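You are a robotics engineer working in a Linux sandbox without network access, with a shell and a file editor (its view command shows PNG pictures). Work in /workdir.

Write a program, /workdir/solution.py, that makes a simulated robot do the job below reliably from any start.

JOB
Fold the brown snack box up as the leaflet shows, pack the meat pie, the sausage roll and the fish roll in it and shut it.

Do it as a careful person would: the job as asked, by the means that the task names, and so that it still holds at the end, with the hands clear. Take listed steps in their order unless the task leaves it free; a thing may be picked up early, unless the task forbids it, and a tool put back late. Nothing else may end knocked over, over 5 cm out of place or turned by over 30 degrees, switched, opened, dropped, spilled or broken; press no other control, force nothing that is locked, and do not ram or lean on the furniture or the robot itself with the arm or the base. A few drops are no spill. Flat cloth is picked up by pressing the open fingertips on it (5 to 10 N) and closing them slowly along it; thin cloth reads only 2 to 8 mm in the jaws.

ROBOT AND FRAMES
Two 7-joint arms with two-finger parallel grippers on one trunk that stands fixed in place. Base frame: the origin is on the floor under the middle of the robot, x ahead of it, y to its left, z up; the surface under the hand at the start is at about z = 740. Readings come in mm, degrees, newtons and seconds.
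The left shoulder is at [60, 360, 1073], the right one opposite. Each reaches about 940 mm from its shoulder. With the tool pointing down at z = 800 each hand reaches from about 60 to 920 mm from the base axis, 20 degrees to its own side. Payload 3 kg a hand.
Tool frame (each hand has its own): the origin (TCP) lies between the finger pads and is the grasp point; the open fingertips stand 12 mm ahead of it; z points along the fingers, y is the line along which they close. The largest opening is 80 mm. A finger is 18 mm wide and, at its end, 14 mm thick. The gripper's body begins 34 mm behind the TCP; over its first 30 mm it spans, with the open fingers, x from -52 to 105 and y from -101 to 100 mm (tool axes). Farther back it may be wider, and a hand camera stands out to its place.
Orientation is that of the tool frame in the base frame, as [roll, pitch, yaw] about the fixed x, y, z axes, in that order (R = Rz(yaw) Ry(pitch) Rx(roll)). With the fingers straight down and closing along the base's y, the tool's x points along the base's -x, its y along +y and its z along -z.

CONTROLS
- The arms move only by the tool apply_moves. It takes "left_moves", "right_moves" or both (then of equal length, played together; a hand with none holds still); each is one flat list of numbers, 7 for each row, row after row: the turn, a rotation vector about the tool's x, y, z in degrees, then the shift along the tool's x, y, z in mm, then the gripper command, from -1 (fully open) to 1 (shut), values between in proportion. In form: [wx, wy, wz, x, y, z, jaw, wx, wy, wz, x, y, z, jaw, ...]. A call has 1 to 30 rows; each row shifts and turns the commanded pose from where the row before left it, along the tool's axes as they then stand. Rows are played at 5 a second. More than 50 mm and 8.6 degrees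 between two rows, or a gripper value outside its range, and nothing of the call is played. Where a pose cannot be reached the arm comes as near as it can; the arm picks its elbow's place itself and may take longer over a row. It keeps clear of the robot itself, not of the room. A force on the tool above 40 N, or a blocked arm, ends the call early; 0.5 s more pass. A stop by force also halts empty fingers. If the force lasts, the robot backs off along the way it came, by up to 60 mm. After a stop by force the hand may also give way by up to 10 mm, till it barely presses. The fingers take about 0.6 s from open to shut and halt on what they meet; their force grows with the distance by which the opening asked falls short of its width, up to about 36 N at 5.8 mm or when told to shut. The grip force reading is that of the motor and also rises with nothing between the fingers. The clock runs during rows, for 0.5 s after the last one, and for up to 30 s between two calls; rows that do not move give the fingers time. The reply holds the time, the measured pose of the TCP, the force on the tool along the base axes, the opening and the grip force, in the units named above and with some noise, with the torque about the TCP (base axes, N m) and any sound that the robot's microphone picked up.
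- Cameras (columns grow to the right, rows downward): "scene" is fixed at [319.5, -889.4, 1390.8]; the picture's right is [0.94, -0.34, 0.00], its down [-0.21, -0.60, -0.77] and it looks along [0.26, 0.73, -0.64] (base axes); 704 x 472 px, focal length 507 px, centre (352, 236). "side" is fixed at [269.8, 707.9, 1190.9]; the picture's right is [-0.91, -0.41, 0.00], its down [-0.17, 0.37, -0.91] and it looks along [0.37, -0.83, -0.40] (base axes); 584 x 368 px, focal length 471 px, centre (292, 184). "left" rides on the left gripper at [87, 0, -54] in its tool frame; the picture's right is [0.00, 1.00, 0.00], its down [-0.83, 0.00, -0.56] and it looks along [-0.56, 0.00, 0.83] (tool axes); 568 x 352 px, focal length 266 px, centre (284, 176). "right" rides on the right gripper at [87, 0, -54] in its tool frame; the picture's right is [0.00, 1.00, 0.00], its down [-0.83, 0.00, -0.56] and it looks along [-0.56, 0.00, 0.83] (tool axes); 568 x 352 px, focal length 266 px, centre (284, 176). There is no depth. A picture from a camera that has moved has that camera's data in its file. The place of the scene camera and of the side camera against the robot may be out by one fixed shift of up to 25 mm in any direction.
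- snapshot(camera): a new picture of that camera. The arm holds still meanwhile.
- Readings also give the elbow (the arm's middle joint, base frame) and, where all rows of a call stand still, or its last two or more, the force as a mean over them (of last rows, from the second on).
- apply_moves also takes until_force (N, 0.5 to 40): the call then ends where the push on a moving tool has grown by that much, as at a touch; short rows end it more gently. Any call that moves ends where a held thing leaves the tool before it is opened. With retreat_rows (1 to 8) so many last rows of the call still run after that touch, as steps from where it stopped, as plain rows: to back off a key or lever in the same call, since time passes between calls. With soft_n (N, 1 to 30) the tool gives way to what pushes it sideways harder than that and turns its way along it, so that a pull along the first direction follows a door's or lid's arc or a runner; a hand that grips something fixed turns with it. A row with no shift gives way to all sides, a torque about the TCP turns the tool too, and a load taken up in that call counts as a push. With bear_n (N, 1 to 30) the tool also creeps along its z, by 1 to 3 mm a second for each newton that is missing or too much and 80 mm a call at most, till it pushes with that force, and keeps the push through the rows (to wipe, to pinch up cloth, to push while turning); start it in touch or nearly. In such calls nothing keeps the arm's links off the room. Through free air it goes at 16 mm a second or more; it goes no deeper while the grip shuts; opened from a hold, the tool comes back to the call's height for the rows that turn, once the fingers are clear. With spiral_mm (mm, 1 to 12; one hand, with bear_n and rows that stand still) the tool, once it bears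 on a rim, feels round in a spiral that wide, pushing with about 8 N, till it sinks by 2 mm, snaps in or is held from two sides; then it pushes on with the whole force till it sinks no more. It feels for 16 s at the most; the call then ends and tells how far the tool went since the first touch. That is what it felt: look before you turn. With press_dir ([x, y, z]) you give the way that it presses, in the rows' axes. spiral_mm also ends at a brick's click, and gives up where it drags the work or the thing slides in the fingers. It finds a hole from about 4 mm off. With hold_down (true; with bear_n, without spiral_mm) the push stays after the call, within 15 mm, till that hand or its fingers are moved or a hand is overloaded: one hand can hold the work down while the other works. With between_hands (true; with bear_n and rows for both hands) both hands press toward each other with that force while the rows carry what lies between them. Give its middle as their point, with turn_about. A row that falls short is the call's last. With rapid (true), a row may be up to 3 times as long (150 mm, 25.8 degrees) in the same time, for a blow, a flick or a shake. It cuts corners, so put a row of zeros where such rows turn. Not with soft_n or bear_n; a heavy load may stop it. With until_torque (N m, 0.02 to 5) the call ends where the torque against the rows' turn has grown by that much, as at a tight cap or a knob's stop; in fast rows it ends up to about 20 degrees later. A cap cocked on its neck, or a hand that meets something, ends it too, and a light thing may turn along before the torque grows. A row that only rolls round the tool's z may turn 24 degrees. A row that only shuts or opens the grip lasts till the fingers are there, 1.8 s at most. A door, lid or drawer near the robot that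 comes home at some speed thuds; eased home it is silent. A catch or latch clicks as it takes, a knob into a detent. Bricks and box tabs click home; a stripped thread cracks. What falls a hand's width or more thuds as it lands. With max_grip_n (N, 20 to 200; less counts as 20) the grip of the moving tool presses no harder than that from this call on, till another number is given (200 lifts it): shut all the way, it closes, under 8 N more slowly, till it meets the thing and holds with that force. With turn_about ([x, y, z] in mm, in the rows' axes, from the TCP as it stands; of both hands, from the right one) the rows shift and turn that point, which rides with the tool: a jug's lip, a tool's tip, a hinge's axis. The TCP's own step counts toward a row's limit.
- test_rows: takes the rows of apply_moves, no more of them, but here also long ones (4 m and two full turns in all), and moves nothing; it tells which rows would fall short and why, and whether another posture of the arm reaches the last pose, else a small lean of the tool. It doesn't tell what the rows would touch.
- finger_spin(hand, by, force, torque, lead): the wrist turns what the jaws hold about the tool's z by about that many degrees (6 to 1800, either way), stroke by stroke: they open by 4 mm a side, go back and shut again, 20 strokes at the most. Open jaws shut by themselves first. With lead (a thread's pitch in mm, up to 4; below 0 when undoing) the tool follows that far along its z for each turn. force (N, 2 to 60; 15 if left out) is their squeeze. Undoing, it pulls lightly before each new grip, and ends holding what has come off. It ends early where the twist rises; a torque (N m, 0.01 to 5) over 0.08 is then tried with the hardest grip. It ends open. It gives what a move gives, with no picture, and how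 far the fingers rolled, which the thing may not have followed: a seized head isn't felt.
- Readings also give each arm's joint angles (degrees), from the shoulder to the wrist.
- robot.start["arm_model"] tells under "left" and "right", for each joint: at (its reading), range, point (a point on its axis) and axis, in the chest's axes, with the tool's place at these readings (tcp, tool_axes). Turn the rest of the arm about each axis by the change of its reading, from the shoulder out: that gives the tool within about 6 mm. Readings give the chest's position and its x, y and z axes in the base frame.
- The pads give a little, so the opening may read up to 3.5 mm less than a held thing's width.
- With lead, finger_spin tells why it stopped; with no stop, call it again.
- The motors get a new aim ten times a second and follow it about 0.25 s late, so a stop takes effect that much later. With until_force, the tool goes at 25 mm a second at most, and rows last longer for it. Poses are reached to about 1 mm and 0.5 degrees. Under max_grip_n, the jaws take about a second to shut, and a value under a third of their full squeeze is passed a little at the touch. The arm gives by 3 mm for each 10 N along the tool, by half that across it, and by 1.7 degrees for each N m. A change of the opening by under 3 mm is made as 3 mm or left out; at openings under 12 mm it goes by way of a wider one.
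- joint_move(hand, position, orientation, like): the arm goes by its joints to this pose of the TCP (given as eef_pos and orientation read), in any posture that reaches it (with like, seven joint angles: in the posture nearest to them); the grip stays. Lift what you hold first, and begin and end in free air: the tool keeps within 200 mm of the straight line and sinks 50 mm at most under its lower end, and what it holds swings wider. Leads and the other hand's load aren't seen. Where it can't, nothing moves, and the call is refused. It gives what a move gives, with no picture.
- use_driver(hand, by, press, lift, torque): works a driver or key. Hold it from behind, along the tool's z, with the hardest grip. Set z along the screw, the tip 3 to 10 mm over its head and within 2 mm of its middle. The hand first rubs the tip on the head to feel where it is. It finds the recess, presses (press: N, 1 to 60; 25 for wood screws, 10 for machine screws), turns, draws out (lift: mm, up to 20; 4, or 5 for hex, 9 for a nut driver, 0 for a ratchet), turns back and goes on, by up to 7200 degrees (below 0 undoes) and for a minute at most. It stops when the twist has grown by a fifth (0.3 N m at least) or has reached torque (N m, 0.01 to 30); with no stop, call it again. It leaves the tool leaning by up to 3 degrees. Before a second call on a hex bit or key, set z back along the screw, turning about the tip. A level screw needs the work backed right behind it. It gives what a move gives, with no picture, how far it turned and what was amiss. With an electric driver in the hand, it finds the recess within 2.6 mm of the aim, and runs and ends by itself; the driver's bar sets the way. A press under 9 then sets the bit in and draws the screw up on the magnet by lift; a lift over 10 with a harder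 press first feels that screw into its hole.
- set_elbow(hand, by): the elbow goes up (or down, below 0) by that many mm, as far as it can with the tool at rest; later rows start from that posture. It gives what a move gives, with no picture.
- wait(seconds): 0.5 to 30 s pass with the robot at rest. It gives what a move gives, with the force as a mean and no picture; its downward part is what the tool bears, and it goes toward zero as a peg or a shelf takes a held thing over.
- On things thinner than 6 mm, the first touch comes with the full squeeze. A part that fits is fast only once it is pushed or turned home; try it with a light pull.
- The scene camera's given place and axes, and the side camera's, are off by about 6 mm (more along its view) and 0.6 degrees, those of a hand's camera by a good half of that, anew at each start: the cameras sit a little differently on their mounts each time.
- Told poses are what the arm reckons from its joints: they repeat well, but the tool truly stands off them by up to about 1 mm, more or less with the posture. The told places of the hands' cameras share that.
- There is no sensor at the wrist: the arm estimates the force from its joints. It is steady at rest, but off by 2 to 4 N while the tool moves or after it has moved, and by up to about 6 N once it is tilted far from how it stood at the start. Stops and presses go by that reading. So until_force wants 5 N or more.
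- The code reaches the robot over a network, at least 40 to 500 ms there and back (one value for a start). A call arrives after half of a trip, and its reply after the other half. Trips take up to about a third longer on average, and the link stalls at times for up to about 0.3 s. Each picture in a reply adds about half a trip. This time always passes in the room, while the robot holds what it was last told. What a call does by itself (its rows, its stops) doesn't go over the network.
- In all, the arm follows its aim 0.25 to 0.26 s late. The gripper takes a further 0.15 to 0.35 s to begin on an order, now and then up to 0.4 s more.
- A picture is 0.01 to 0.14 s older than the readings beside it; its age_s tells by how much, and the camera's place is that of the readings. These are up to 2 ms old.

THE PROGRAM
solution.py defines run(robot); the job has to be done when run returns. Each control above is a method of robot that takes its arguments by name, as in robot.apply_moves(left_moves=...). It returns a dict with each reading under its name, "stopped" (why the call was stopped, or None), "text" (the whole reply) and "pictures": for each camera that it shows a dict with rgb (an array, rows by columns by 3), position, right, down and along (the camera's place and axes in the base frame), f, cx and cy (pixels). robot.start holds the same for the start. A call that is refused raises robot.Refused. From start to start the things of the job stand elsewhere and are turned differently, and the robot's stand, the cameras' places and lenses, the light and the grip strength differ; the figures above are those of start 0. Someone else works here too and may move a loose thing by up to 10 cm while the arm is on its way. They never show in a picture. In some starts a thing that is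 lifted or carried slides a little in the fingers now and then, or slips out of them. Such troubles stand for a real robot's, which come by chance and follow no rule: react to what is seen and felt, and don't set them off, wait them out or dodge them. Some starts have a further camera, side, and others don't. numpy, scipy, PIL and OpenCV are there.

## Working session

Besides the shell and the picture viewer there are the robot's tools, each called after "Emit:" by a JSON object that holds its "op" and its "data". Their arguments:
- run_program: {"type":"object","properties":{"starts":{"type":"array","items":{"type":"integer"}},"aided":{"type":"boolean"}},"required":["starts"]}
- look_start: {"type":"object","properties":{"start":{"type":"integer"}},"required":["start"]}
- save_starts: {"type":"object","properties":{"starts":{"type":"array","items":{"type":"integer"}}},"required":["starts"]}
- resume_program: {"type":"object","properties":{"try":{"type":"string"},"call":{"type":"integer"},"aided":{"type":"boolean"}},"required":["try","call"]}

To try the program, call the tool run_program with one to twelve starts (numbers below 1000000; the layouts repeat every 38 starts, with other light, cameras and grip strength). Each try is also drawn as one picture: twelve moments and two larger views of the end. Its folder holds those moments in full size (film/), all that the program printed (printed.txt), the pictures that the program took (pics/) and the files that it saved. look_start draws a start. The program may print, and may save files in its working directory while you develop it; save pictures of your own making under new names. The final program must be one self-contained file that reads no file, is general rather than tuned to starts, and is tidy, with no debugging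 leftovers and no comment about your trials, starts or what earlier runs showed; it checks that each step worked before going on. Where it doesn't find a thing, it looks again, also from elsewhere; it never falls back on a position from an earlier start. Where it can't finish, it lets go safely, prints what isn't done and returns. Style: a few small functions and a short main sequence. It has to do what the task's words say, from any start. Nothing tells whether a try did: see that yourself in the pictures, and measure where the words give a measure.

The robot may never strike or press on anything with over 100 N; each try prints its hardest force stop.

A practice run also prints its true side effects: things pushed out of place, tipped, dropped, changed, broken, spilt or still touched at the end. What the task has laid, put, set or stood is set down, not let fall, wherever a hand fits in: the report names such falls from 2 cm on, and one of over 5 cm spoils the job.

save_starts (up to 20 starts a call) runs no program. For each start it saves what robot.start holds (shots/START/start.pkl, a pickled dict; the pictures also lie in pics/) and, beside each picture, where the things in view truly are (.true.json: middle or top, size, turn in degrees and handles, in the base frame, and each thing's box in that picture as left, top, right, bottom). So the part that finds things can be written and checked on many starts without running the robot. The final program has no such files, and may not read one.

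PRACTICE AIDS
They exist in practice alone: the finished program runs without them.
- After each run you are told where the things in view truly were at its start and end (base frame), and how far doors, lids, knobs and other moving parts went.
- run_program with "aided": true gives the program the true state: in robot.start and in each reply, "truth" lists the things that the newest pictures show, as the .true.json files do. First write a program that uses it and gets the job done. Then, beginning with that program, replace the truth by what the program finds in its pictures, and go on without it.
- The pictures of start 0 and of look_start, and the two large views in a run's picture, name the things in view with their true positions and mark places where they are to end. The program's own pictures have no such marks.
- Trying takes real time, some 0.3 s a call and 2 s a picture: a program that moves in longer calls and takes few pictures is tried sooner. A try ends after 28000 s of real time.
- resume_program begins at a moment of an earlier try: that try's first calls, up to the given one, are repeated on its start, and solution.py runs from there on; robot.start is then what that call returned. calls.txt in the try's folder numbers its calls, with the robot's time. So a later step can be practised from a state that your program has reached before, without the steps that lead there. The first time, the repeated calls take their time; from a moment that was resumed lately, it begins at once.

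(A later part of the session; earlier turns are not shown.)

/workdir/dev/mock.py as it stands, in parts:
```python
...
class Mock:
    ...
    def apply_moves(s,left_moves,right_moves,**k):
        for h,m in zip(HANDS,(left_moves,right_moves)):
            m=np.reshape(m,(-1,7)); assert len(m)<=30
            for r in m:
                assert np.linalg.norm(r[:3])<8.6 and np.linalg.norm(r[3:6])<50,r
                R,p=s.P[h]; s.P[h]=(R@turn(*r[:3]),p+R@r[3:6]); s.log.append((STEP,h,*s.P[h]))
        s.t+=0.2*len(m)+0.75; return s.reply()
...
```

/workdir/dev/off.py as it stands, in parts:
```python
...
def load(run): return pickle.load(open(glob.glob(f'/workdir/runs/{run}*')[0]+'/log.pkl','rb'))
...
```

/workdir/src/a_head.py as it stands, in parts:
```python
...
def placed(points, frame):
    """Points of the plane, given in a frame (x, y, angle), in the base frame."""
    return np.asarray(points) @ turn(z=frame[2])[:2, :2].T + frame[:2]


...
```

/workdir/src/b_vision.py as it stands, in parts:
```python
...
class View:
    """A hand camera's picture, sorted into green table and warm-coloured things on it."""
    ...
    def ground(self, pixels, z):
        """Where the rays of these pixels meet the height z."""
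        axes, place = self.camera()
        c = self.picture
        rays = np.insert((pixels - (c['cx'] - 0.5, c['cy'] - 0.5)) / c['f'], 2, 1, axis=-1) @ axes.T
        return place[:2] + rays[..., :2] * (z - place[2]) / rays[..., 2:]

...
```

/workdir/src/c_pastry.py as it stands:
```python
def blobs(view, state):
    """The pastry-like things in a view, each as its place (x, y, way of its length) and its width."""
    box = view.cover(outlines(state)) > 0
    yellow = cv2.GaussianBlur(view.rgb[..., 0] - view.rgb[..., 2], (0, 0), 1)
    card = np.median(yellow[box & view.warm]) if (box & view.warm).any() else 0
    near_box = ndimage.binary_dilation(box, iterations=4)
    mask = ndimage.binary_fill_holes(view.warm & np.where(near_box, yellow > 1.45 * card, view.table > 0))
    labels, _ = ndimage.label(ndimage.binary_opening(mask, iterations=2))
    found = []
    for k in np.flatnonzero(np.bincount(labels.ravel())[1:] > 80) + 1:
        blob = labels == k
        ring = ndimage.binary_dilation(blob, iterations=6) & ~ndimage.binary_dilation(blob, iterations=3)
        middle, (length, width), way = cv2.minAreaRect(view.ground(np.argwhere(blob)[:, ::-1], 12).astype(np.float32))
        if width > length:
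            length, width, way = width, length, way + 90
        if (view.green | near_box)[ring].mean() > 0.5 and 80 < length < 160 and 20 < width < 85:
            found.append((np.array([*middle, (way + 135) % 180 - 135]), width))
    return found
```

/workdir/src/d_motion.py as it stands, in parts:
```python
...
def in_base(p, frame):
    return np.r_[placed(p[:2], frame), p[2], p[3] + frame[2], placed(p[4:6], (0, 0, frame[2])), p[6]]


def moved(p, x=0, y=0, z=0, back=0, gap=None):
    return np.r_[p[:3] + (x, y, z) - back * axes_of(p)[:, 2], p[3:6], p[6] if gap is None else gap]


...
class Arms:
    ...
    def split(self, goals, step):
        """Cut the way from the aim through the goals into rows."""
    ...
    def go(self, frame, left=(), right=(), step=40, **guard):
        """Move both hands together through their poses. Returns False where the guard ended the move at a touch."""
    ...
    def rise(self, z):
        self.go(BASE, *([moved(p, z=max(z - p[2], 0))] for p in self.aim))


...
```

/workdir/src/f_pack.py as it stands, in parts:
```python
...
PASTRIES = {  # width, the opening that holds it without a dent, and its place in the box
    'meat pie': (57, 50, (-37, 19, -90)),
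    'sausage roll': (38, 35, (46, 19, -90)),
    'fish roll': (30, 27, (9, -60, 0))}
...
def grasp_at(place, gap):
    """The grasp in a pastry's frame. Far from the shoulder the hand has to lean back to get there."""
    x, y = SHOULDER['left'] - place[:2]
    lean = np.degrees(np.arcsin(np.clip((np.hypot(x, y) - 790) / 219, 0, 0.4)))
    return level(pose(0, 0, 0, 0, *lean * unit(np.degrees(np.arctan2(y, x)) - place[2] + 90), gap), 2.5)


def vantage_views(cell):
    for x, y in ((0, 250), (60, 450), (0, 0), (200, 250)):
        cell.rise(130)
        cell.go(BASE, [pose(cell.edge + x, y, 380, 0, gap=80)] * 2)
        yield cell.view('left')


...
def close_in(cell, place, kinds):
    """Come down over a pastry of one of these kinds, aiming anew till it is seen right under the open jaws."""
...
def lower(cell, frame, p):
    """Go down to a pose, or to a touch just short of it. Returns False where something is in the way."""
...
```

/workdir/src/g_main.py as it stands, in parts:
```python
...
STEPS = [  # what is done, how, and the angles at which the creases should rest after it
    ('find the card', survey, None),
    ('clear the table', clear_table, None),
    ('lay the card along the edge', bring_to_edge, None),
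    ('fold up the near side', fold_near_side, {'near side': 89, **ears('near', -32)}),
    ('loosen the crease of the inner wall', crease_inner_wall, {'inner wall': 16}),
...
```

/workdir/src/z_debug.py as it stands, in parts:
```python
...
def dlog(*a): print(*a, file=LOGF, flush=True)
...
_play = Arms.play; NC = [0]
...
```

```bash
cd /workdir; cat > dev/x4.py <<'E'
def exp(cell):
    for view in vantage_views(cell):
        seen = blobs(view, cell.box)
        if len(seen) >= 3: break
    for pastry in seen:
        kind, place = close_in(cell, pastry[0], PASTRIES)
        if not kind: continue
        width, gap, _ = PASTRIES[kind]
        g = grasp_at(place, width+18); lower(cell, place, g)
        for name, gaps, n in (('steps', (gap+9.6, gap+6.4, gap+3.2, gap), 12), ('two', (gap+3.5, gap), 12), ('direct', (gap,), 12)):
            out = []
            for _ in range(n):
                s = ''
                for q in gaps:
                    st = _play(cell, [np.array([in_base(moved(g, gap=q), place), cell.aim[1]])]); r = cell.reading
                    s += f"{r['left_opening']}/{r['left_finger_force']}{'!' if st else ''} "
                out.append(s if len(out) < 2 else ' '.join(s.split()[-2:]))
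                cell.go(place, [g])
            dlog(kind, name, ' | '.join(out))
        cell.rise(130)
    raise SystemExit
STEPS[1] = ('clear the table', exp, None)
E
python mk.py extra=dev/x4.py
```

```text
1232 lines
```

Emit:
{"op": "run_program", "data": {"starts": [36]}}

```text
start 36: the program ran to its end; ended at 496 s after 407 calls; force stops 0; side effects: none; picture: runs/094_start36/film.png
truly, at the start (base frame, mm): brown snack box middle [660.0, -168.0, 741.0], turned 163.0 degrees; meat pie middle [511.0, 125.0, 753.0], turned 138.0 degrees; brown snack box inside top [660.0, -170.0, 743.0], turned 163.0 degrees; sausage roll middle [654.0, 133.0, 753.0], turned 121.0 degrees; fish roll middle [752.0, 389.0, 752.0], turned 4.0 degrees; brown snack box back wall middle [625.0, -286.0, 741.0], turned to -0.0 degrees (shut 90.0, open 0.0); brown snack box right back ear middle [512.0, -252.0, 741.0], turned to 0.0 degrees (shut 90.0, open 0.0); brown snack box right side middle [547.0, -134.0, 741.0], turned to 0.0 degrees (shut 90.0, open 0.0); brown snack box left back ear middle [738.0, -319.0, 741.0], turned to 0.0 degrees (shut 90.0, open 0.0); brown snack box lid middle [591.0, -399.0, 741.0], turned to 0.0 degrees (shut 90.0, open 0.0); brown snack box left side middle [773.0, -202.0, 741.0], turned to 0.0 degrees (shut 90.0, open 0.0); brown snack box right lid wing middle [486.0, -372.0, 741.0], turned to 0.0 degrees (shut 90.0, open 0.0); brown snack box left lid wing middle [693.0, -433.0, 741.0], turned to 0.0 degrees (shut 90.0, open 0.0); brown snack box front wall middle [695.0, -50.0, 741.0], turned to -0.0 degrees (shut 90.0, open 0.0); brown snack box right front ear middle [582.0, -17.0, 741.0], turned to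 -0.0 degrees (shut 90.0, open 0.0); brown snack box wall top middle [704.0, -21.0, 741.0], turned to -0.0 degrees (shut 90.0, open 0.0)
truly, at the end (base frame, mm): brown snack box middle [660.0, -168.0, 741.0], turned 163.0 degrees; meat pie middle [510.0, 126.0, 753.0], turned 137.0 degrees; brown snack box inside top [660.0, -170.0, 743.0], turned 163.0 degrees; sausage roll middle [655.0, 134.0, 753.0], turned 121.0 degrees; fish roll middle [752.0, 389.0, 752.0], turned 3.0 degrees; brown snack box lid middle [591.0, -399.0, 741.0], turned to 0.0 degrees (shut 90.0, open 0.0); brown snack box lid flap middle [558.0, -508.0, 741.0], turned to 0.0 degrees (shut 90.0, open 0.0); brown snack box right lid wing middle [486.0, -372.0, 741.0], turned to 0.0 degrees (shut 90.0, open 0.0); brown snack box left lid wing middle [693.0, -433.0, 741.0], turned to 0.0 degrees (shut 90.0, open 0.0); brown snack box back wall middle [625.0, -286.0, 741.0], turned to -0.0 degrees (shut 90.0, open 0.0); brown snack box right back ear middle [512.0, -252.0, 741.0], turned to 0.0 degrees (shut 90.0, open 0.0); brown snack box left back ear middle [738.0, -319.0, 741.0], turned to 0.0 degrees (shut 90.0, open 0.0); brown snack box right side middle [547.0, -134.0, 741.0], turned to 0.0 degrees (shut 90.0, open 0.0); brown snack box left side middle [773.0, -202.0, 741.0], turned to 0.0 degrees (shut 90.0, open 0.0); brown snack box inner wall middle [712.0, 7.0, 741.0], turned to -0.0 degrees (shut 90.0, open 0.0); brown snack box wall top middle [704.0, -21.0, 741.0], turned to -0.0 degrees (shut 90.0, open 0.0)
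truly, parts that move: brown snack box back wall turns from 90 (shut) to 0 (open) degrees: -0 at the start, -0 to -0 on the way, -0 at the end; brown snack box right back ear turns from 90 (shut) to 0 (open) degrees: 0 at the start, 0 to 0 on the way, 0 at the end; brown snack box right side turns from 90 (shut) to 0 (open) degrees: 0 at the start, 0 to 0 on the way, 0 at the end; brown snack box left back ear turns from 90 (shut) to 0 (open) degrees: 0 at the start, 0 to 0 on the way, 0 at the end; brown snack box lid turns from 90 (shut) to 0 (open) degrees: 0 at the start, 0 to 0 on the way, 0 at the end; brown snack box left side turns from 90 (shut) to 0 (open) degrees: 0 at the start, 0 to 0 on the way, 0 at the end; brown snack box right lid wing turns from 90 (shut) to 0 (open) degrees: 0 at the start, 0 to 0 on the way, 0 at the end; brown snack box left lid wing turns from 90 (shut) to 0 (open) degrees: 0 at the start, 0 to 0 on the way, 0 at the end
```

```bash
cd /workdir; cat runs/094*/log.txt | tail -n +4; sed -n '30,50p' runs/094*/calls.txt
```

```text
[28] clear the table
  [37] sight z=150 meat pie [510.6 126.2 -42.8] off [0.4 0.2 0.7] None
  [40] sight z=42 meat pie [509.2 127.6 -41.7] off [2.  0.1 1.2] None
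meat pie steps 60.0/0.1 56.1/0.4 52.0/1.9! 49.9/2.5!  | 59.8/0.0 56.8/0.5 52.9/1.1! 44.2/10.4!  | 53.1/0.3! 48.3/3.3! | 45.5/6.9 43.9/10.1! | 52.9/0.4! 48.3/3.1! | 52.0/1.0 49.7/2.5! | 52.4/1.3 43.7/9.8! | 53.1/0.2! 48.1/3.1 | 52.2/0.7 49.0/2.7! | 52.2/0.8! 43.9/9.5! | 53.1/0.4 48.3/3.3! | 52.2/1.0 44.2/10.0!
meat pie two 52.0/0.9 50.4/2.0  | 52.2/2.1 49.7/1.8!  | 52.4/1.4 49.0/2.6! | 53.4/0.1! 48.3/3.3! | 53.6/0.9 43.9/9.5! | 52.2/0.5 49.0/2.2! | 52.4/1.6 49.0/2.4! | 53.4/0.9 48.3/2.6! | 53.6/0.2 43.7/9.5! | 52.2/1.6 49.0/2.6! | 52.0/0.4 49.7/1.6! | 52.2/1.7 60.0/0.1!
meat pie direct 43.9/10.1!  | 47.8/4.3!  | 44.2/10.4! | 43.9/10.4! | 46.7/16.8! | 43.9/10.0! | 43.7/9.8! | 50.1/1.8 | 50.6/0.7! | 43.7/9.9! | 48.5/2.9! | 44.2/10.1!
  [186] sight z=150 sausage roll [655.9 130.8 -59.4] off [1.4 0.  0. ] None
  [189] sight z=42 sausage roll [657.8 127.9 -59.5] off [3.4 0.2 0. ] None
sausage roll steps 44.9/0.0 41.9/0.0 38.0/0.7 28.8/10.4!  | 45.1/0.1 40.9/0.0 38.0/0.2 35.2/0.9  | 38.2/0.0 35.2/0.0 | 38.2/0.1 35.2/0.0 | 38.2/0.1 35.2/0.0 | 38.2/0.0 35.2/0.1 | 38.2/0.2 35.2/0.0 | 38.2/0.0 35.2/0.0 | 38.2/0.0 35.2/0.0 | 38.2/0.1 35.2/0.1 | 38.2/0.0 35.2/0.1 | 38.2/0.0 35.2/0.1
sausage roll two 38.2/0.1 35.2/0.0  | 38.2/0.0 35.2/0.0  | 38.2/0.0 35.2/0.1 | 38.2/0.2 35.2/0.0 | 38.2/0.1 35.2/0.1 | 38.2/0.0 35.2/0.0 | 38.2/0.0 35.2/0.1 | 38.2/0.2 35.2/0.0 | 38.2/0.0 35.2/0.0 | 38.2/0.0 35.2/0.1 | 38.2/0.1 35.2/0.0 | 38.2/0.2 35.2/0.0
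sausage roll direct 35.2/0.0  | 35.2/0.0  | 35.2/0.1 | 35.2/0.1 | 35.2/0.0 | 35.2/0.0 | 35.2/0.1 | 35.2/0.1 | 35.2/0.0 | 35.2/0.0 | 35.2/0.0 | 35.2/0.1
  [342] sight z=150 fish roll [753.9 388.4   3.5] off [1.6 1.2 0.3] None
  [345] sight z=42 fish roll [756.7 388.4   3.6] off [2.7 0.2 0. ] None
fish roll steps 37.0/0.1 32.9/0.0 30.1/0.3 26.7/0.0  | 36.8/0.1 33.8/0.1 30.6/0.0 26.9/0.3  | 29.9/0.0 27.1/0.4 | 30.1/0.1 27.1/0.6 | 30.1/0.0 27.1/0.1 | 30.1/0.0 27.1/0.2 | 30.1/0.0 27.1/0.1 | 30.1/0.1 27.1/0.1 | 30.1/0.0 27.1/0.0 | 30.1/0.0 27.1/0.1 | 30.1/0.0 27.1/0.1 | 30.1/0.0 27.1/0.2
fish roll two 30.1/0.0 27.1/0.1  | 30.1/0.0 27.1/0.1  | 30.1/0.1 27.1/0.1 | 30.1/0.1 27.1/0.0 | 30.1/0.0 27.1/0.1 | 30.1/0.1 27.1/0.0 | 30.1/0.0 27.1/0.1 | 30.1/0.2 27.1/0.0 | 30.1/0.0 27.1/0.0 | 30.1/0.0 27.1/0.1 | 30.1/0.0 27.1/0.0 | 30.1/0.0 27.1/0.1
fish roll direct 27.1/0.2  | 27.1/0.1  | 27.1/0.1 | 27.1/0.1 | 27.1/0.0 | 27.1/0.0 | 27.1/0.1 | 27.1/0.0 | 27.1/0.0 | 27.1/0.1 | 27.1/0.3 | 27.1/0.0
30 39.7 s apply_moves
31 39.8 s snapshot
32 42.3 s apply_moves
33 43.5 s apply_moves
34 44.8 s apply_moves
35 45.9 s apply_moves
36 47.1 s apply_moves
37 48.4 s apply_moves
38 49.6 s apply_moves
39 50.9 s apply_moves
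40 51.9 s apply_moves
41 53.0 s apply_moves
42 53.7 s apply_moves
43 54.7 s apply_moves
44 56.0 s apply_moves
45 57.7 s apply_moves
46 58.6 s apply_moves
47 59.9 s apply_moves
48 61.0 s apply_moves
49 62.3 s apply_moves
50 63.5 s apply_moves
```

```bash
cd /workdir; cat > dev/x4.py <<'E'
def exp(cell):
    for view in vantage_views(cell):
        seen = blobs(view, cell.box)
        if len(seen) >= 3: break
    R = cell.robot
    t = R.test_rows(left_moves=[0,0,0,0,0,0,-1]); dlog(t.keys(), t.get('text'))
    for pastry in seen:
        kind, place = close_in(cell, pastry[0], PASTRIES)
        if not kind: continue
        width, gap, _ = PASTRIES[kind]
        g = grasp_at(place, width+18); lower(cell, place, g)
        for q in {'meat pie': (54, 52, 51, 50, 50, 50), 'sausage roll': (36, 35, 34, 33), 'fish roll': (28, 27, 26, 25, 24, 0, 27, 25, 23)}[kind]:
            st = _play(cell, [np.array([in_base(moved(g, gap=q, z=0.3), place), cell.aim[1]])]); r = cell.reading; t0 = r['clock']
            s = f"{r['left_opening']}/{r['left_finger_force']}{'!' if st else ''} "
            if st: dlog(r['text'].split('\n')[:2], [l for l in r['text'].split('\n') if 'stop' in l])
            for _ in range(7):
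                r = R.snapshot(camera='left'); s += f"{r['clock']-t0:.1f}:{r['left_opening']}/{r['left_finger_force']} "
            dlog(kind, q, s)
            cell.go(place, [g])
        cell.rise(130)
    raise SystemExit
STEPS[1] = ('clear the table', exp, None)
E
python mk.py extra=dev/x4.py
```

```text
1232 lines
```

Emit:
{"op": "run_program", "data": {"starts": [36], "aided": true}}

```text
start 36: the program crashed; ended at 44 s after 35 calls; force stops 0; side effects: sn pie is still touched; picture: runs/095_start36/film.png
truly, at the start (base frame, mm): brown snack box middle [660.0, -168.0, 741.0], turned 163.0 degrees; meat pie middle [511.0, 125.0, 753.0], turned 138.0 degrees; brown snack box inside top [660.0, -170.0, 743.0], turned 163.0 degrees; sausage roll middle [654.0, 133.0, 753.0], turned 121.0 degrees; fish roll middle [752.0, 389.0, 752.0], turned 4.0 degrees; brown snack box back wall middle [625.0, -286.0, 741.0], turned to -0.0 degrees (shut 90.0, open 0.0); brown snack box right back ear middle [512.0, -252.0, 741.0], turned to 0.0 degrees (shut 90.0, open 0.0); brown snack box right side middle [547.0, -134.0, 741.0], turned to 0.0 degrees (shut 90.0, open 0.0); brown snack box left back ear middle [738.0, -319.0, 741.0], turned to 0.0 degrees (shut 90.0, open 0.0); brown snack box lid middle [591.0, -399.0, 741.0], turned to 0.0 degrees (shut 90.0, open 0.0); brown snack box left side middle [773.0, -202.0, 741.0], turned to 0.0 degrees (shut 90.0, open 0.0); brown snack box right lid wing middle [486.0, -372.0, 741.0], turned to 0.0 degrees (shut 90.0, open 0.0); brown snack box left lid wing middle [693.0, -433.0, 741.0], turned to 0.0 degrees (shut 90.0, open 0.0); brown snack box front wall middle [695.0, -50.0,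 741.0], turned to -0.0 degrees (shut 90.0, open 0.0); brown snack box right front ear middle [582.0, -17.0, 741.0], turned to -0.0 degrees (shut 90.0, open 0.0); brown snack box wall top middle [704.0, -21.0, 741.0], turned to -0.0 degrees (shut 90.0, open 0.0)
truly, at the end (base frame, mm): brown snack box middle [660.0, -168.0, 741.0], turned 163.0 degrees; meat pie middle [512.0, 126.0, 753.0], turned 138.0 degrees; brown snack box inside top [660.0, -170.0, 743.0], turned 163.0 degrees; sausage roll middle [654.0, 133.0, 753.0], turned 121.0 degrees; fish roll middle [752.0, 389.0, 752.0], turned 4.0 degrees; brown snack box right front ear middle [582.0, -17.0, 741.0], turned to -0.0 degrees (shut 90.0, open 0.0); brown snack box lid middle [591.0, -399.0, 741.0], turned to 0.0 degrees (shut 90.0, open 0.0); brown snack box inner wall middle [712.0, 7.0, 741.0], turned to -0.0 degrees (shut 90.0, open 0.0); brown snack box wall top middle [704.0, -21.0, 741.0], turned to -0.0 degrees (shut 90.0, open 0.0); brown snack box lid flap middle [558.0, -508.0, 741.0], turned to 0.0 degrees (shut 90.0, open 0.0); brown snack box right lid wing middle [486.0, -372.0, 741.0], turned to 0.0 degrees (shut 90.0, open 0.0); brown snack box front wall middle [695.0, -50.0, 741.0], turned to -0.0 degrees (shut 90.0, open 0.0); brown snack box left lid wing middle [693.0, -433.0, 741.0], turned to 0.0 degrees (shut 90.0, open 0.0); brown snack box right side middle [547.0, -134.0, 741.0], turned to 0.0 degrees (shut 90.0, open 0.0); brown snack box back wall middle [625.0, -286.0, 741.0], turned to -0.0 degrees (shut 90.0, open 0.0); brown snack box right back ear middle [512.0, -252.0, 741.0], turned to 0.0 degrees (shut 90.0, open 0.0)
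truly, parts that move: brown snack box back wall turns from 90 (shut) to 0 (open) degrees: -0 at the start, -0 to -0 on the way, -0 at the end; brown snack box right back ear turns from 90 (shut) to 0 (open) degrees: 0 at the start, 0 to 0 on the way, 0 at the end; brown snack box right side turns from 90 (shut) to 0 (open) degrees: 0 at the start, 0 to 0 on the way, 0 at the end; brown snack box left back ear turns from 90 (shut) to 0 (open) degrees: 0 at the start, 0 to 0 on the way, 0 at the end; brown snack box lid turns from 90 (shut) to 0 (open) degrees: 0 at the start, 0 to 0 on the way, 0 at the end; brown snack box left side turns from 90 (shut) to 0 (open) degrees: 0 at the start, 0 to 0 on the way, 0 at the end; brown snack box right lid wing turns from 90 (shut) to 0 (open) degrees: 0 at the start, 0 to 0 on the way, 0 at the end; brown snack box left lid wing turns from 90 (shut) to 0 (open) degrees: 0 at the start, 0 to 0 on the way, 0 at the end
Traceback (most recent call last):
  File "solution.py", line 1205, in run
    else: _run(robot)
          ~~~~^^^^^^^
  File "solution.py", line 1118, in run
    if not attempt(cell, *step):
           ~~~~~~~^^^^^^^^^^^^^
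  File "solution.py", line 1185, in attempt
    ok = _attempt(cell, name, once, expected)
  File "solution.py", line 1088, in attempt
    action(cell)
    ~~~~~~^^^^^^
  File "solution.py", line 1182, in once
    try: action(c)
         ~~~~~~^^^
  File "solution.py", line 1226, in exp
    r = R.snapshot(camera='left'); s += f"{r['clock']-t0:.1f}:{r['left_opening']}/{r['left_finger_force']} "
                                           ~^^^^^^^^^
KeyError: 'clock'
```

```bash
cd /workdir; cat runs/095*/log.txt | tail -n +4
```

```text
[28] clear the table
dict_keys(['stopped', 'text', 'every row is in reach', 'truth', 'pictures']) every row is in reach
  [37] sight z=150 meat pie [510.4 126.6 -42.8] off [0.  0.1 0.1] err [-1.6  0.8] -1
  [40] sight z=42 meat pie [508.8 127.6 -42. ] off [1.7 0.4 0.9] err [-3.3  0.4] 0
['clock: 43.5', 'left_eef_pos: [511.1, 127.1, 753.9]'] ['stopped in row 1 (left hand): the held thing left the tool; the commanded pose is now the measured one']
```

```bash
cd /workdir; cat > dev/x4.py <<'E'
def exp(cell):
    for view in vantage_views(cell):
        seen = blobs(view, cell.box)
        if len(seen) >= 3: break
    R = cell.robot
    def grip(q, n=1, polls=2, **kw):
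        qs = q if isinstance(q, tuple) else (q,)*n
        t0 = R.wait(seconds=0.5)['clock']
        r = R.apply_moves(left_moves=[v for x in qs for v in (0, 0, 0, 0, 0, 0, 1-x/40)], **kw)
        s = f"{r['clock']-t0:.1f}s {r['left_opening']}/{r['left_finger_force']}{'!' if r['stopped'] else ''}"
        for _ in range(polls):
            r = R.wait(seconds=0.5); s += f" {r['left_opening']}/{r['left_finger_force']}"
        return s
    for pastry in seen:
        kind, place = close_in(cell, pastry[0], PASTRIES)
        if not kind: continue
        width, gap, _ = PASTRIES[kind]
        g = grasp_at(place, width+18); lower(cell, place, g)
        for q in {'meat pie': (56, 54, 53, 52, 51, 50, 49), 'sausage roll': (37, 36, 35, 34, 33, 32), 'fish roll': (29, 28, 27, 26, 25, 24, 0, 27, 25, 23)}[kind]:
            out = []
            for _ in range(3 if q else 1):
                out.append(grip(q)); grip(width+18, polls=0)
            dlog(kind, q, ' | '.join(out))
        cell.rise(130)
    raise SystemExit
STEPS[1] = ('clear the table', exp, None)
E
python mk.py extra=dev/x4.py
```

```text
1236 lines
```

Emit:
{"op": "run_program", "data": {"starts": [36], "aided": true}}

```text
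start 36: the program ran to its end; ended at 522 s after 449 calls; force stops 0; side effects: sn sausage broken; sn fish broken; picture: runs/096_start36/film.png
truly, at the start (base frame, mm): brown snack box middle [660.0, -168.0, 741.0], turned 163.0 degrees; meat pie middle [511.0, 125.0, 753.0], turned 138.0 degrees; brown snack box inside top [660.0, -170.0, 743.0], turned 163.0 degrees; sausage roll middle [654.0, 133.0, 753.0], turned 121.0 degrees; fish roll middle [752.0, 389.0, 752.0], turned 4.0 degrees; brown snack box back wall middle [625.0, -286.0, 741.0], turned to -0.0 degrees (shut 90.0, open 0.0); brown snack box right back ear middle [512.0, -252.0, 741.0], turned to 0.0 degrees (shut 90.0, open 0.0); brown snack box right side middle [547.0, -134.0, 741.0], turned to 0.0 degrees (shut 90.0, open 0.0); brown snack box left back ear middle [738.0, -319.0, 741.0], turned to 0.0 degrees (shut 90.0, open 0.0); brown snack box lid middle [591.0, -399.0, 741.0], turned to 0.0 degrees (shut 90.0, open 0.0); brown snack box left side middle [773.0, -202.0, 741.0], turned to 0.0 degrees (shut 90.0, open 0.0); brown snack box right lid wing middle [486.0, -372.0, 741.0], turned to 0.0 degrees (shut 90.0, open 0.0); brown snack box left lid wing middle [693.0, -433.0, 741.0], turned to 0.0 degrees (shut 90.0, open 0.0); brown snack box front wall middle [695.0, -50.0, 741.0], turned to -0.0 degrees (shut 90.0, open 0.0); brown snack box right front ear middle [582.0, -17.0, 741.0], turned to -0.0 degrees (shut 90.0, open 0.0); brown snack box wall top middle [704.0, -21.0, 741.0], turned to -0.0 degrees (shut 90.0, open 0.0)
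truly, at the end (base frame, mm): brown snack box middle [660.0, -168.0, 741.0], turned 163.0 degrees; meat pie middle [511.0, 128.0, 753.0], turned 137.0 degrees; brown snack box inside top [660.0, -170.0, 743.0], turned 163.0 degrees; sausage roll middle [654.0, 134.0, 753.0], turned 121.0 degrees; fish roll middle [752.0, 388.0, 752.0], turned 4.0 degrees; brown snack box lid middle [591.0, -399.0, 741.0], turned to 0.0 degrees (shut 90.0, open 0.0); brown snack box lid flap middle [558.0, -508.0, 741.0], turned to 0.0 degrees (shut 90.0, open 0.0); brown snack box right lid wing middle [486.0, -372.0, 741.0], turned to 0.0 degrees (shut 90.0, open 0.0); brown snack box left lid wing middle [693.0, -433.0, 741.0], turned to 0.0 degrees (shut 90.0, open 0.0); brown snack box back wall middle [625.0, -286.0, 741.0], turned to -0.0 degrees (shut 90.0, open 0.0); brown snack box right back ear middle [512.0, -252.0, 741.0], turned to 0.0 degrees (shut 90.0, open 0.0); brown snack box left back ear middle [738.0, -319.0, 741.0], turned to 0.0 degrees (shut 90.0, open 0.0); brown snack box right side middle [547.0, -134.0, 741.0], turned to 0.0 degrees (shut 90.0, open 0.0); brown snack box left side middle [773.0, -202.0, 741.0], turned to 0.0 degrees (shut 90.0, open 0.0); brown snack box inner wall middle [712.0, 7.0, 741.0], turned to -0.0 degrees (shut 90.0, open 0.0); brown snack box wall top middle [704.0, -21.0, 741.0], turned to -0.0 degrees (shut 90.0, open 0.0)
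truly, parts that move: brown snack box back wall turns from 90 (shut) to 0 (open) degrees: -0 at the start, -0 to -0 on the way, -0 at the end; brown snack box right back ear turns from 90 (shut) to 0 (open) degrees: 0 at the start, 0 to 0 on the way, 0 at the end; brown snack box right side turns from 90 (shut) to 0 (open) degrees: 0 at the start, 0 to 0 on the way, 0 at the end; brown snack box left back ear turns from 90 (shut) to 0 (open) degrees: 0 at the start, 0 to 0 on the way, 0 at the end; brown snack box lid turns from 90 (shut) to 0 (open) degrees: 0 at the start, 0 to 0 on the way, 0 at the end; brown snack box left side turns from 90 (shut) to 0 (open) degrees: 0 at the start, 0 to 0 on the way, 0 at the end; brown snack box right lid wing turns from 90 (shut) to 0 (open) degrees: 0 at the start, 0 to 0 on the way, 0 at the end; brown snack box left lid wing turns from 90 (shut) to 0 (open) degrees: 0 at the start, 0 to 0 on the way, 0 at the end
```

```bash
cd /workdir; cat runs/096*/log.txt | tail -n +4
```

```text
[28] clear the table
  [37] sight z=150 meat pie [510.4 126.7 -42.8] off [0.1 0.6 0.7] err [-1.6  0.8] -1
  [40] sight z=42 meat pie [509.  127.6 -41.8] off [1.7 0.2 1. ] err [-3.3  0.6] 0
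meat pie 56 2.2s 57.3/0.1 57.3/0.1 57.3/0.1 | 1.8s 55.9/0.1 55.9/0.6 55.9/0.6 | 1.8s 55.9/0.0 56.1/0.1 56.1/0.3
meat pie 54 1.2s 46.9/7.4! 54.3/2.2 54.5/0.1 | 1.1s 46.9/6.8! 54.5/0.7 54.5/0.6 | 1.1s 47.1/7.5! 54.5/7.9 54.3/0.0
meat pie 53 1.2s 46.2/8.3! 52.9/1.1 52.9/1.9 | 1.4s 46.5/9.3! 52.9/0.9 53.1/0.6 | 1.3s 46.2/8.5! 53.1/0.8 53.1/0.4
meat pie 52 1.2s 45.5/9.4! 52.4/2.3 52.4/0.6 | 1.3s 49.5/3.6! 51.5/2.1 51.5/1.7 | 1.3s 45.8/8.9! 52.2/1.7 52.2/1.8
meat pie 51 1.2s 49.0/0.8! 49.5/2.8 49.5/3.0 | 1.2s 44.9/10.1! 51.5/1.8 52.0/2.4 | 1.4s 49.2/2.9! 52.0/7.5 51.3/1.5
meat pie 50 1.4s 44.2/10.8! 50.1/1.7 50.1/1.2 | 1.1s 48.1/1.1! 48.8/2.9 48.8/2.2 | 1.3s 43.9/10.3! 49.9/2.4 43.2/8.9
meat pie 49 1.4s 43.5/10.8! 49.5/2.3 49.5/1.9 | 1.4s 46.7/4.0! 48.5/4.5 49.0/2.2 | 1.2s 43.0/10.8! 49.0/2.5 49.5/1.1
  [190] sight z=150 sausage roll [655.8 130.8 -59.4] off [1.1 0.1 0.1] err [2.8 0.5] -0
  [194] sight z=42 sausage roll [657.5 128.  -59.4] off [3.3 0.  0. ] err [6.1 0.5] -0
sausage roll 37 1.4s 35.4/1.5 35.4/1.8 35.4/1.2 | 1.4s 35.4/0.9 35.4/1.6 35.4/1.1 | 1.4s 35.4/1.4 35.4/1.6 35.4/1.9
sausage roll 36 1.4s 35.2/2.3 35.2/1.4 35.2/1.4 | 1.6s 35.2/1.7 35.2/1.2 35.2/1.3 | 1.2s 35.2/2.3 35.0/1.0 35.0/1.6
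sausage roll 35 1.1s 33.6/2.7! 33.6/2.3 33.6/2.4 | 1.6s 35.2/1.1! 35.2/1.5 35.2/1.3 | 1.4s 28.8/10.4! 34.7/0.3 34.7/0.3
sausage roll 34 1.2s 34.0/0.9 34.0/0.3 34.0/1.2 | 1.0s 32.7/1.9 32.4/1.3 32.4/1.8 | 1.2s 32.7/1.7 32.4/1.7 32.4/1.4
sausage roll 33 1.4s 32.2/2.0 32.2/1.5 32.2/1.5 | 1.3s 32.2/1.2! 32.2/1.5 32.2/1.7 | 1.4s 32.2/1.1 32.2/1.2 32.2/1.7
sausage roll 32 1.3s 26.5/11.3! 32.0/0.0 32.0/0.4 | 1.2s 32.2/1.9 32.2/0.7 32.2/1.1 | 1.0s 30.6/2.3 33.1/0.1 33.1/0.1
  [324] sight z=150 fish roll [753.9 388.    3.6] off [0.9 0.8 0. ] err [ 1.8 -1.1] -0
  [327] sight z=42 fish roll [756.3 388.6   3.5] off [2.5 0.5 0. ] err [ 4.3 -0.6] -0
fish roll 29 1.2s 27.6/1.5 27.6/1.7 27.6/1.7 | 1.0s 28.8/1.3 28.8/0.7 28.8/1.2 | 1.2s 29.0/0.5 29.0/0.9 29.0/0.6
fish roll 28 1.4s 26.9/2.2 26.9/2.2 26.9/1.8 | 1.4s 27.1/1.7 27.1/2.5 27.1/2.0 | 1.4s 26.9/1.8 26.9/2.1 26.9/2.6
fish roll 27 1.5s 26.9/2.0! 26.9/2.9 26.9/2.0 | 1.1s 21.4/12.5! 26.7/0.0 26.9/0.2 | 1.0s 26.9/0.0 26.9/0.0 26.9/0.1
fish roll 26 2.0s 25.5/0.0 25.8/0.5 25.8/0.5 | 1.2s 26.0/0.5 26.0/0.9 26.0/0.9 | 1.0s 26.2/0.5 26.2/0.9 26.2/0.8
fish roll 25 1.0s 23.9/2.0 23.9/1.8 23.9/2.4 | 1.9s 24.6/0.1 24.6/0.9 24.6/0.7 | 1.2s 25.1/1.0 25.1/1.2 25.1/0.4
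fish roll 24 1.2s 23.0/2.7 23.0/2.0 23.0/2.0 | 1.4s 23.0/2.4 23.0/1.8 23.0/1.9 | 1.2s 23.0/1.9 23.0/2.4 23.0/2.0
fish roll 0 1.6s 10.8/27.8 10.8/28.1 10.8/27.6
fish roll 27 1.2s 26.9/0.1 26.9/0.0 26.9/0.1 | 1.0s 26.9/0.1 26.9/0.1 26.9/0.0 | 1.1s 26.9/0.1 26.9/0.0 26.9/0.0
fish roll 25 1.2s 24.8/0.0 24.8/0.1 24.8/0.1 | 1.2s 24.8/0.1 24.8/0.2 24.8/0.2 | 1.2s 24.8/0.1 24.8/0.2 24.8/0.1
fish roll 23 1.2s 22.8/0.2 22.8/0.1 22.8/0.0 | 1.2s 22.8/0.0 22.8/0.1 22.8/0.1 | 1.2s 22.8/0.0 22.8/0.0 22.8/0.1
```

```bash
cd /workdir; for d in runs/09[0-3]*; do echo "$(basename $d) grip $(grep -h 'click' $d/log.txt | head -1 | sed -E 's/.*F [^ ]* ([0-9.]+\/[0-9]+) q.*\| R.*/\1/') takes: $(grep -E "held thing|^    hold" $d/log.txt | grep -E ",(50|35|27) e | 2\.5 +-?[0-9]" | sed -E 's/.*,(50|35|27) e [^F]*F [^ ]* ([^ ]*) q.*\| R.*/!\2/; s/ *hold (.)[a-z]* [a-z]* ([0-9.]+) ([0-9.]+).*/\1\2\/\3/' | tr '\n' ' ')"; done; head -12 runs/093_start36/calls.txt runs/093_start3/calls.txt runs/093_start23/calls.txt | cut -c1-60
```

```text
090_start34 grip   [400] rolled d=[ 0.7 -2.3  0.1] z=741.0 iw=58 fw=90 wt=99 lfe=90 rfe=90 lbe=81 rbe=81 ls=91 rs=91 eL [ 1.2 -0.9  2.3] eR [ 2.1 -2.7  4. ] FL [-0.3 -2.   5.6] FR [ 1.5 -3.  11.7] 25.4 clicks 0 takes: 
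091_start27 grip 9.1/39 takes: m50.3/2.7 s35.3/1.4 f27.6/1.6 
091_start28 grip 9.2/28 takes: m50.8/2.7 m50.6/2.4 s35.3/1.5 !35.1/2 f27.5/1.8 
091_start31 grip 10.4/24 takes: s35.6/1.0 
091_start34 grip 9.9/34 takes: f27.4/2.3 
091_start35 grip 14.2/0 takes: m50.6/2.0 !35.0/2 s35.0/1.6 m50.8/2.4 !35.0/2 s35.0/2.1 f27.5/2.2 
091_start6 grip 9.1/44 takes: f27.4/1.9 m50.3/2.4 m50.2/2.2 s35.3/1.2 f27.4/2.0 
092_start1 grip 10.7/17 takes: s35.7/1.3 !26.5/0 f27.3/2.1 m50.8/3.2 m51.0/2.7 s35.5/1.7 f27.7/1.4 
092_start2 grip 14.2/0 takes: f27.4/1.4 m50.8/2.7 m50.8/2.2 s35.3/1.9 !35.3/2 f27.4/1.4 
092_start23 grip  takes: !48.9/4 m48.6/3.6 
092_start31 grip 10.4/24 takes: s35.6/1.3 !27.3/2 m51.0/2.2 s35.4/1.8 !35.4/1 f27.6/1.8 
092_start32 grip 10.4/32 takes: s35.3/1.4 
092_start34 grip 9.9/34 takes: f27.4/1.4 m50.2/1.9 s35.3/1.4 !35.0/0 s35.3/1.2 f27.4/1.9 
093_start23 grip 10.4/23 takes: !50.4/0 m49.4/2.1 !43.9/10 m49.4/1.7 !28.6/10 s35.4/0.0 s35.1/0.8 
093_start3 grip 10.2/27 takes: m51.2/2.4 s35.3/1.3 f27.1/2.0 m51.2/2.5 s35.3/1.2 s35.6/1.3 f27.7/1.9 
093_start32 grip 10.4/28 takes: s35.3/1.1 m50.4/3.3 s35.3/1.1 f27.4/1.5 
093_start36 grip 10.1/28 takes: !34.3/2 s34.3/1.6 !49.0/4 m48.8/4.0 !44.4/10 m50.4/1.7 s35.4/0.1 s35.2/0.0 s35.2/0.4 
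093_start4 grip 10.5/24 takes: m50.8/2.3 s35.4/2.0 !35.4/2 f27.8/1.9 
093_start7 grip 10.2/31 takes: m50.8/2.3 m50.8/2.4 !35.0/1 s35.0/1.5 f27.6/1.8 
==> runs/093_start36/calls.txt <==
1 1.3 s apply_moves
2 3.5 s apply_moves
3 4.3 s joint_move
4 5.1 s joint_move
5 5.2 s snapshot
6 5.4 s snapshot
7 7.2 s apply_moves
8 10.4 s apply_moves
9 11.8 s joint_move
10 11.9 s snapshot
11 12.1 s snapshot
12 12.9 s apply_moves

==> runs/093_start3/calls.txt <==
1 0.8 s apply_moves
2 2.9 s apply_moves
3 3.8 s joint_move
4 4.5 s joint_move
5 4.6 s snapshot
6 4.7 s snapshot
7 6.6 s apply_moves
8 9.9 s apply_moves
9 11.3 s joint_move
10 11.3 s snapshot
11 11.4 s snapshot
12 12.2 s apply_moves

==> runs/093_start23/calls.txt <==
1 1.3 s apply_moves
2 3.4 s apply_moves
3 4.2 s joint_move
4 5.0 s joint_move
5 5.2 s snapshot
6 5.4 s snapshot
7 7.3 s apply_moves
8 10.5 s apply_moves
9 11.9 s joint_move
10 12.0 s snapshot
11 12.3 s snapshot
12 13.2 s apply_moves
```

```bash
cd /workdir; cat dev/off.py | head -20; cat > dev/wid.py <<'E'
import sys,glob,pickle,collections
src=''.join(open(f).read() for f in sorted(glob.glob('/workdir/src/[a-y]*.py'))); exec(src)
np.set_printoptions(precision=1,suppress=True)
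W=collections.defaultdict(list); miss=[]
for d in sorted(glob.glob('/workdir/runs/09[1-3]*')):
    LOG,_=pickle.load(open(d+'/log.pkl','rb'))
    for i,l in enumerate(LOG):
        if l['hand']!='left' or not ('pack' in l['step'] or 'clear' in l['step']): continue
        v=View('left',l['picture'],l['mount']); z=l['aim'][0,2]
        B=blobs(v,l['box'])
        for k in PASTRIES:
            t=l['truth'].get(k)
            if not t: continue
            c=np.array(t['centre'][:2]); inbox=(np.abs(placed(c-l['box'][:2],(0,0,-l['box'][2])))<95).all()
            m=[b for b in B if np.linalg.norm(b[0][:2]-c)<25]
            zz=42 if z<60 else 150 if z<170 else 220 if z<300 else 380
            near=np.linalg.norm(c-l['aim'][0,:2])<130
            if zz<200 and not near: continue
            if m: W[k,inbox,zz].append(m[0][1])
            elif zz!=220: miss.append((d[-11:],i,k,inbox,zz))
for k in sorted(W): w=np.array(W[k]); print(k,len(w),np.percentile(w,(0,10,50,90,100)))
print(miss)
E
python dev/wid.py
```

```text
import pickle,glob,sys,time
for f in sorted(glob.glob('/workdir/src/[a-y]*.py')): exec(open(f).read())
from PIL import Image
np.set_printoptions(precision=2,suppress=True,linewidth=170)
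_s=open('/workdir/src/z_debug.py').read(); exec(_s[_s.index('TN ='):_s.index('LOG = []')]); exec(_s[_s.index('def trueframe'):_s.index('def _view')])
def load(run): return pickle.load(open(glob.glob(f'/workdir/runs/{run}*')[0]+'/log.pkl','rb'))
def draw(v,st,reach=3,sc=2):
    im=cv2.resize(v.picture['rgb'],None,fx=sc,fy=sc,interpolation=cv2.INTER_CUBIC)
    for o in outlines(st): cv2.polylines(im,[np.round(16*(sc*v.project(o)+.5*(sc-1))).astype(np.int32)],True,(0,0,255),1,cv2.LINE_AA,4)
    for p in match_edges(v,st,reach)[3]: cv2.circle(im,tuple(int(round(x)) for x in sc*p+.5*(sc-1)),1,(255,0,0),-1)
    return im
def sheet(ims,cols):
    h,w=ims[0].shape[:2]; W=Image.new('RGB',(w*cols,h*((len(ims)+cols-1)//cols)))
    for i,im in enumerate(ims): W.paste(Image.fromarray(im),((i%cols)*w,(i//cols)*h))
    W.save('/workdir/dev/t.png')
def resid(v,st):
    f,fa,ac,se=match_edges(v,st,3); return ((v.project(rim_points(st)[0][f]+fa)-se)*ac).sum(1)
('fish roll', np.False_, 42) 27 [30.  30.5 31.2 40.1 53.6]
('fish roll', np.False_, 150) 38 [29.6 30.1 31.3 33.4 36.9]
('fish roll', np.False_, 380) 97 [30.6 30.9 34.3 39.2 47.1]
('fish roll', np.True_, 150) 12 [28.5 29.2 29.6 30.  30.1]
('fish roll', np.True_, 220) 12 [28.4 30.6 32.7 34.7 34.8]
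('meat pie', np.False_, 42) 26 [53.  53.9 54.8 55.3 55.5]
('meat pie', np.False_, 150) 28 [54.6 55.5 56.3 57.4 66.9]
('meat pie', np.False_, 380) 63 [54.1 55.8 58.2 60.8 65.6]
('meat pie', np.True_, 150) 43 [51.5 53.9 55.3 56.6 57.9]
('meat pie', np.True_, 220) 20 [52.1 53.  53.9 55.8 56.5]
('meat pie', np.True_, 380) 33 [49.1 50.9 53.1 54.5 55.7]
('sausage roll', np.False_, 42) 32 [37.5 39.8 40.4 41.  63. ]
('sausage roll', np.False_, 150) 38 [34.5 38.8 40.3 45.2 48.1]
('sausage roll', np.False_, 380) 82 [40.2 43.3 47.  54.5 58. ]
('sausage roll', np.True_, 150) 28 [35.1 35.5 38.4 43.8 44.7]
('sausage roll', np.True_, 220) 14 [40.  40.3 42.2 43.5 43.7]
('sausage roll', np.True_, 380) 15 [35.3 36.3 39.6 41.8 42.7]
[('091_start31', 10, 'meat pie', np.False_, 42), ('/091_start6', 9, 'meat pie', np.False_, 150), ('/092_start2', 10, 'sausage roll', np.False_, 42), ('092_start31', 10, 'meat pie', np.False_, 42), ('092_start31', 59, 'sausage roll', np.False_, 42), ('092_start32', 54, 'sausage roll', np.False_, 42), ('092_start32', 59, 'sausage roll', np.False_, 42), ('092_start34', 53, 'sausage roll', np.False_, 150), ('092_start34', 54, 'sausage roll', np.False_, 42), ('092_start34', 63, 'fish roll', np.False_, 42), ('093_start23', 70, 'meat pie', np.True_, 380), ('093_start23', 70, 'sausage roll', np.True_, 380), ('093_start23', 75, 'meat pie', np.True_, 380), ('093_start23', 75, 'fish roll', np.False_, 380)]
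```

```bash
cd /workdir; cat > dev/wid.py <<'E'
import sys,glob,pickle,collections
src=''.join(open(f).read() for f in sorted(glob.glob('/workdir/src/[a-y]*.py')))
src=src.replace("(way + 135) % 180 - 135]), width))","(way + 135) % 180 - 135]), width, length, view.rgb[ndimage.binary_erosion(blob,iterations=2)].mean(0), cv2.contourArea(cv2.convexHull(view.ground(np.argwhere(blob)[:, ::-1], 12).astype(np.float32))), np.median(view.rgb[box&view.warm],0)))")
exec(src)
np.set_printoptions(precision=2,suppress=True,linewidth=200)
W=collections.defaultdict(list)
for d in sorted(glob.glob('/workdir/runs/09[1-3]*')):
    LOG,_=pickle.load(open(d+'/log.pkl','rb'))
    for i,l in enumerate(LOG):
        if l['hand']!='left' or not ('pack' in l['step'] or 'clear' in l['step']): continue
        v=View('left',l['picture'],l['mount']); z=l['aim'][0,2]
        B=blobs(v,l['box'])
        for k in PASTRIES:
            t=l['truth'].get(k)
            if not t: continue
            c=np.array(t['centre'][:2]); inbox=(np.abs(placed(c-l['box'][:2],(0,0,-l['box'][2])))<95).all()
            m=[b for b in B if np.linalg.norm(b[0][:2]-c)<25]
            zz=42 if z<60 else 150 if z<170 else 220 if z<300 else 380
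            near=np.linalg.norm(c-l['aim'][0,:2])<(30 if zz==42 else 40)
            if zz<200 and not near or zz==220: continue
            if m: b=m[0]; R,G,Bl=b[3]; W[zz,k,bool(inbox)].append((b[1],b[2],b[2]/b[1],G/R,(G-Bl)/(R-Bl),b[4]/b[1]/b[2]))
for k in sorted(W): w=np.array(W[k]); print(k,len(w),*(np.percentile(c,(0,50,100)) for c in w.T))
E
python dev/wid.py 2>&1 | grep -v -i -E "warn|ret"
```

```text
(42, 'fish roll', False) 21 [29.96 30.97 31.99] [126.85 129.19 144.63] [4.07 4.16 4.52] [0.7  0.77 0.84] [0.52 0.6  0.68] [0.92 0.94 0.95]
(42, 'meat pie', False) 26 [53.04 54.84 55.52] [107.27 108.89 110.26] [1.96 1.99 2.05] [0.69 0.76 0.83] [0.53 0.61 0.68] [0.78 0.79 0.8 ]
(42, 'sausage roll', False) 29 [37.45 40.43 41.04] [119.34 122.82 124.77] [2.96 3.04 3.31] [0.6  0.66 0.73] [0.45 0.52 0.56] [0.94 0.95 0.95]
(150, 'fish roll', False) 32 [29.63 31.15 32.82] [118.93 121.02 126.12] [3.7  3.89 4.05] [0.71 0.77 0.85] [0.53 0.6  0.69] [0.93 0.94 0.95]
(150, 'fish roll', True) 12 [28.51 29.56 30.15] [110.42 113.36 114.69] [3.77 3.83 3.89] [0.7  0.77 0.83] [0.52 0.59 0.67] [0.86 0.89 0.91]
(150, 'meat pie', False) 26 [54.61 56.27 57.41] [108.74 110.18 111.16] [1.93 1.95 2.04] [0.7  0.77 0.83] [0.54 0.61 0.69] [0.78 0.79 0.8 ]
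(150, 'meat pie', True) 15 [53.33 55.23 56.03] [107.18 110.2  112.37] [1.92 2.   2.1 ] [0.69 0.75 0.82] [0.53 0.59 0.67] [0.78 0.79 0.79]
(150, 'sausage roll', False) 29 [36.95 40.08 41.2 ] [111.97 113.1  114.59] [2.75 2.82 3.08] [0.62 0.68 0.74] [0.47 0.53 0.58] [0.93 0.94 0.95]
(150, 'sausage roll', True) 16 [35.08 37.22 39.11] [103.07 105.01 105.92] [2.71 2.8  3.02] [0.62 0.66 0.74] [0.46 0.51 0.57] [0.93 0.94 0.96]
(380, 'fish roll', False) 97 [30.6  34.34 47.1 ] [112.42 118.75 130.48] [2.47 3.42 4.13] [0.7  0.77 0.85] [0.53 0.6  0.69] [0.88 0.92 0.95]
(380, 'meat pie', False) 63 [54.12 58.25 65.63] [107.35 110.14 114.3 ] [1.66 1.9  2.03] [0.7  0.78 0.85] [0.54 0.62 0.7 ] [0.77 0.79 0.81]
(380, 'meat pie', True) 33 [49.1  53.1  55.75] [ 99.77 105.76 109.06] [1.9  1.99 2.1 ] [0.7  0.76 0.84] [0.53 0.6  0.68] [0.77 0.79 0.82]
(380, 'sausage roll', False) 82 [40.22 46.96 58.04] [108.44 111.32 117.95] [1.92 2.37 2.72] [0.63 0.68 0.75] [0.48 0.54 0.59] [0.87 0.92 0.95]
(380, 'sausage roll', True) 15 [35.31 39.61 42.74] [ 98.8  102.39 104.27] [2.4  2.56 2.94] [0.63 0.67 0.75] [0.47 0.52 0.58] [0.9  0.93 0.95]
```

```bash
cd /workdir; cat > dev/x4.py <<'E'
def exp(cell):
    for view in vantage_views(cell):
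        seen = blobs(view, cell.box)
        if len(seen) >= 3: break
    R = cell.robot
    for pastry in seen:
        kind, place = close_in(cell, pastry[0], PASTRIES)
        if not kind: continue
        width, gap, _ = PASTRIES[kind]
        g = grasp_at(place, width+18); lower(cell, place, g)
        for q in {'meat pie': (56, 55, 54, 53, 52), 'sausage roll': (38, 37.5, 37, 36.5, 36), 'fish roll': (30, 29.5, 29, 28.5, 28)}[kind]:
            out = []
            for _ in range(2):
                h = moved(g, gap=q); cell.go(place, [h]*3); r = cell.reading; s = f"{r['left_opening']}/{r['left_finger_force']}"
                cell.go(place, [moved(h, z=z) for z in (3, 8, 16)]+[moved(h, z=16, x=x) for x in (18, 0, -18, 0)]+[moved(h, z=16)]*10, step=18); r = cell.reading
                TRUTH.clear(); cell.view('left'); s += f" {r['left_opening']}/{r['left_finger_force']} z={TRUTH[kind]['centre'][2]-740:.0f}"
                cell.go(place, [h]); cell.go(place, [g]); out.append(s)
            dlog(kind, q, ' | '.join(out))
        cell.rise(130)
    raise SystemExit
STEPS[1] = ('clear the table', exp, None)
E
python mk.py extra=dev/x4.py
```

```text
1231 lines
```

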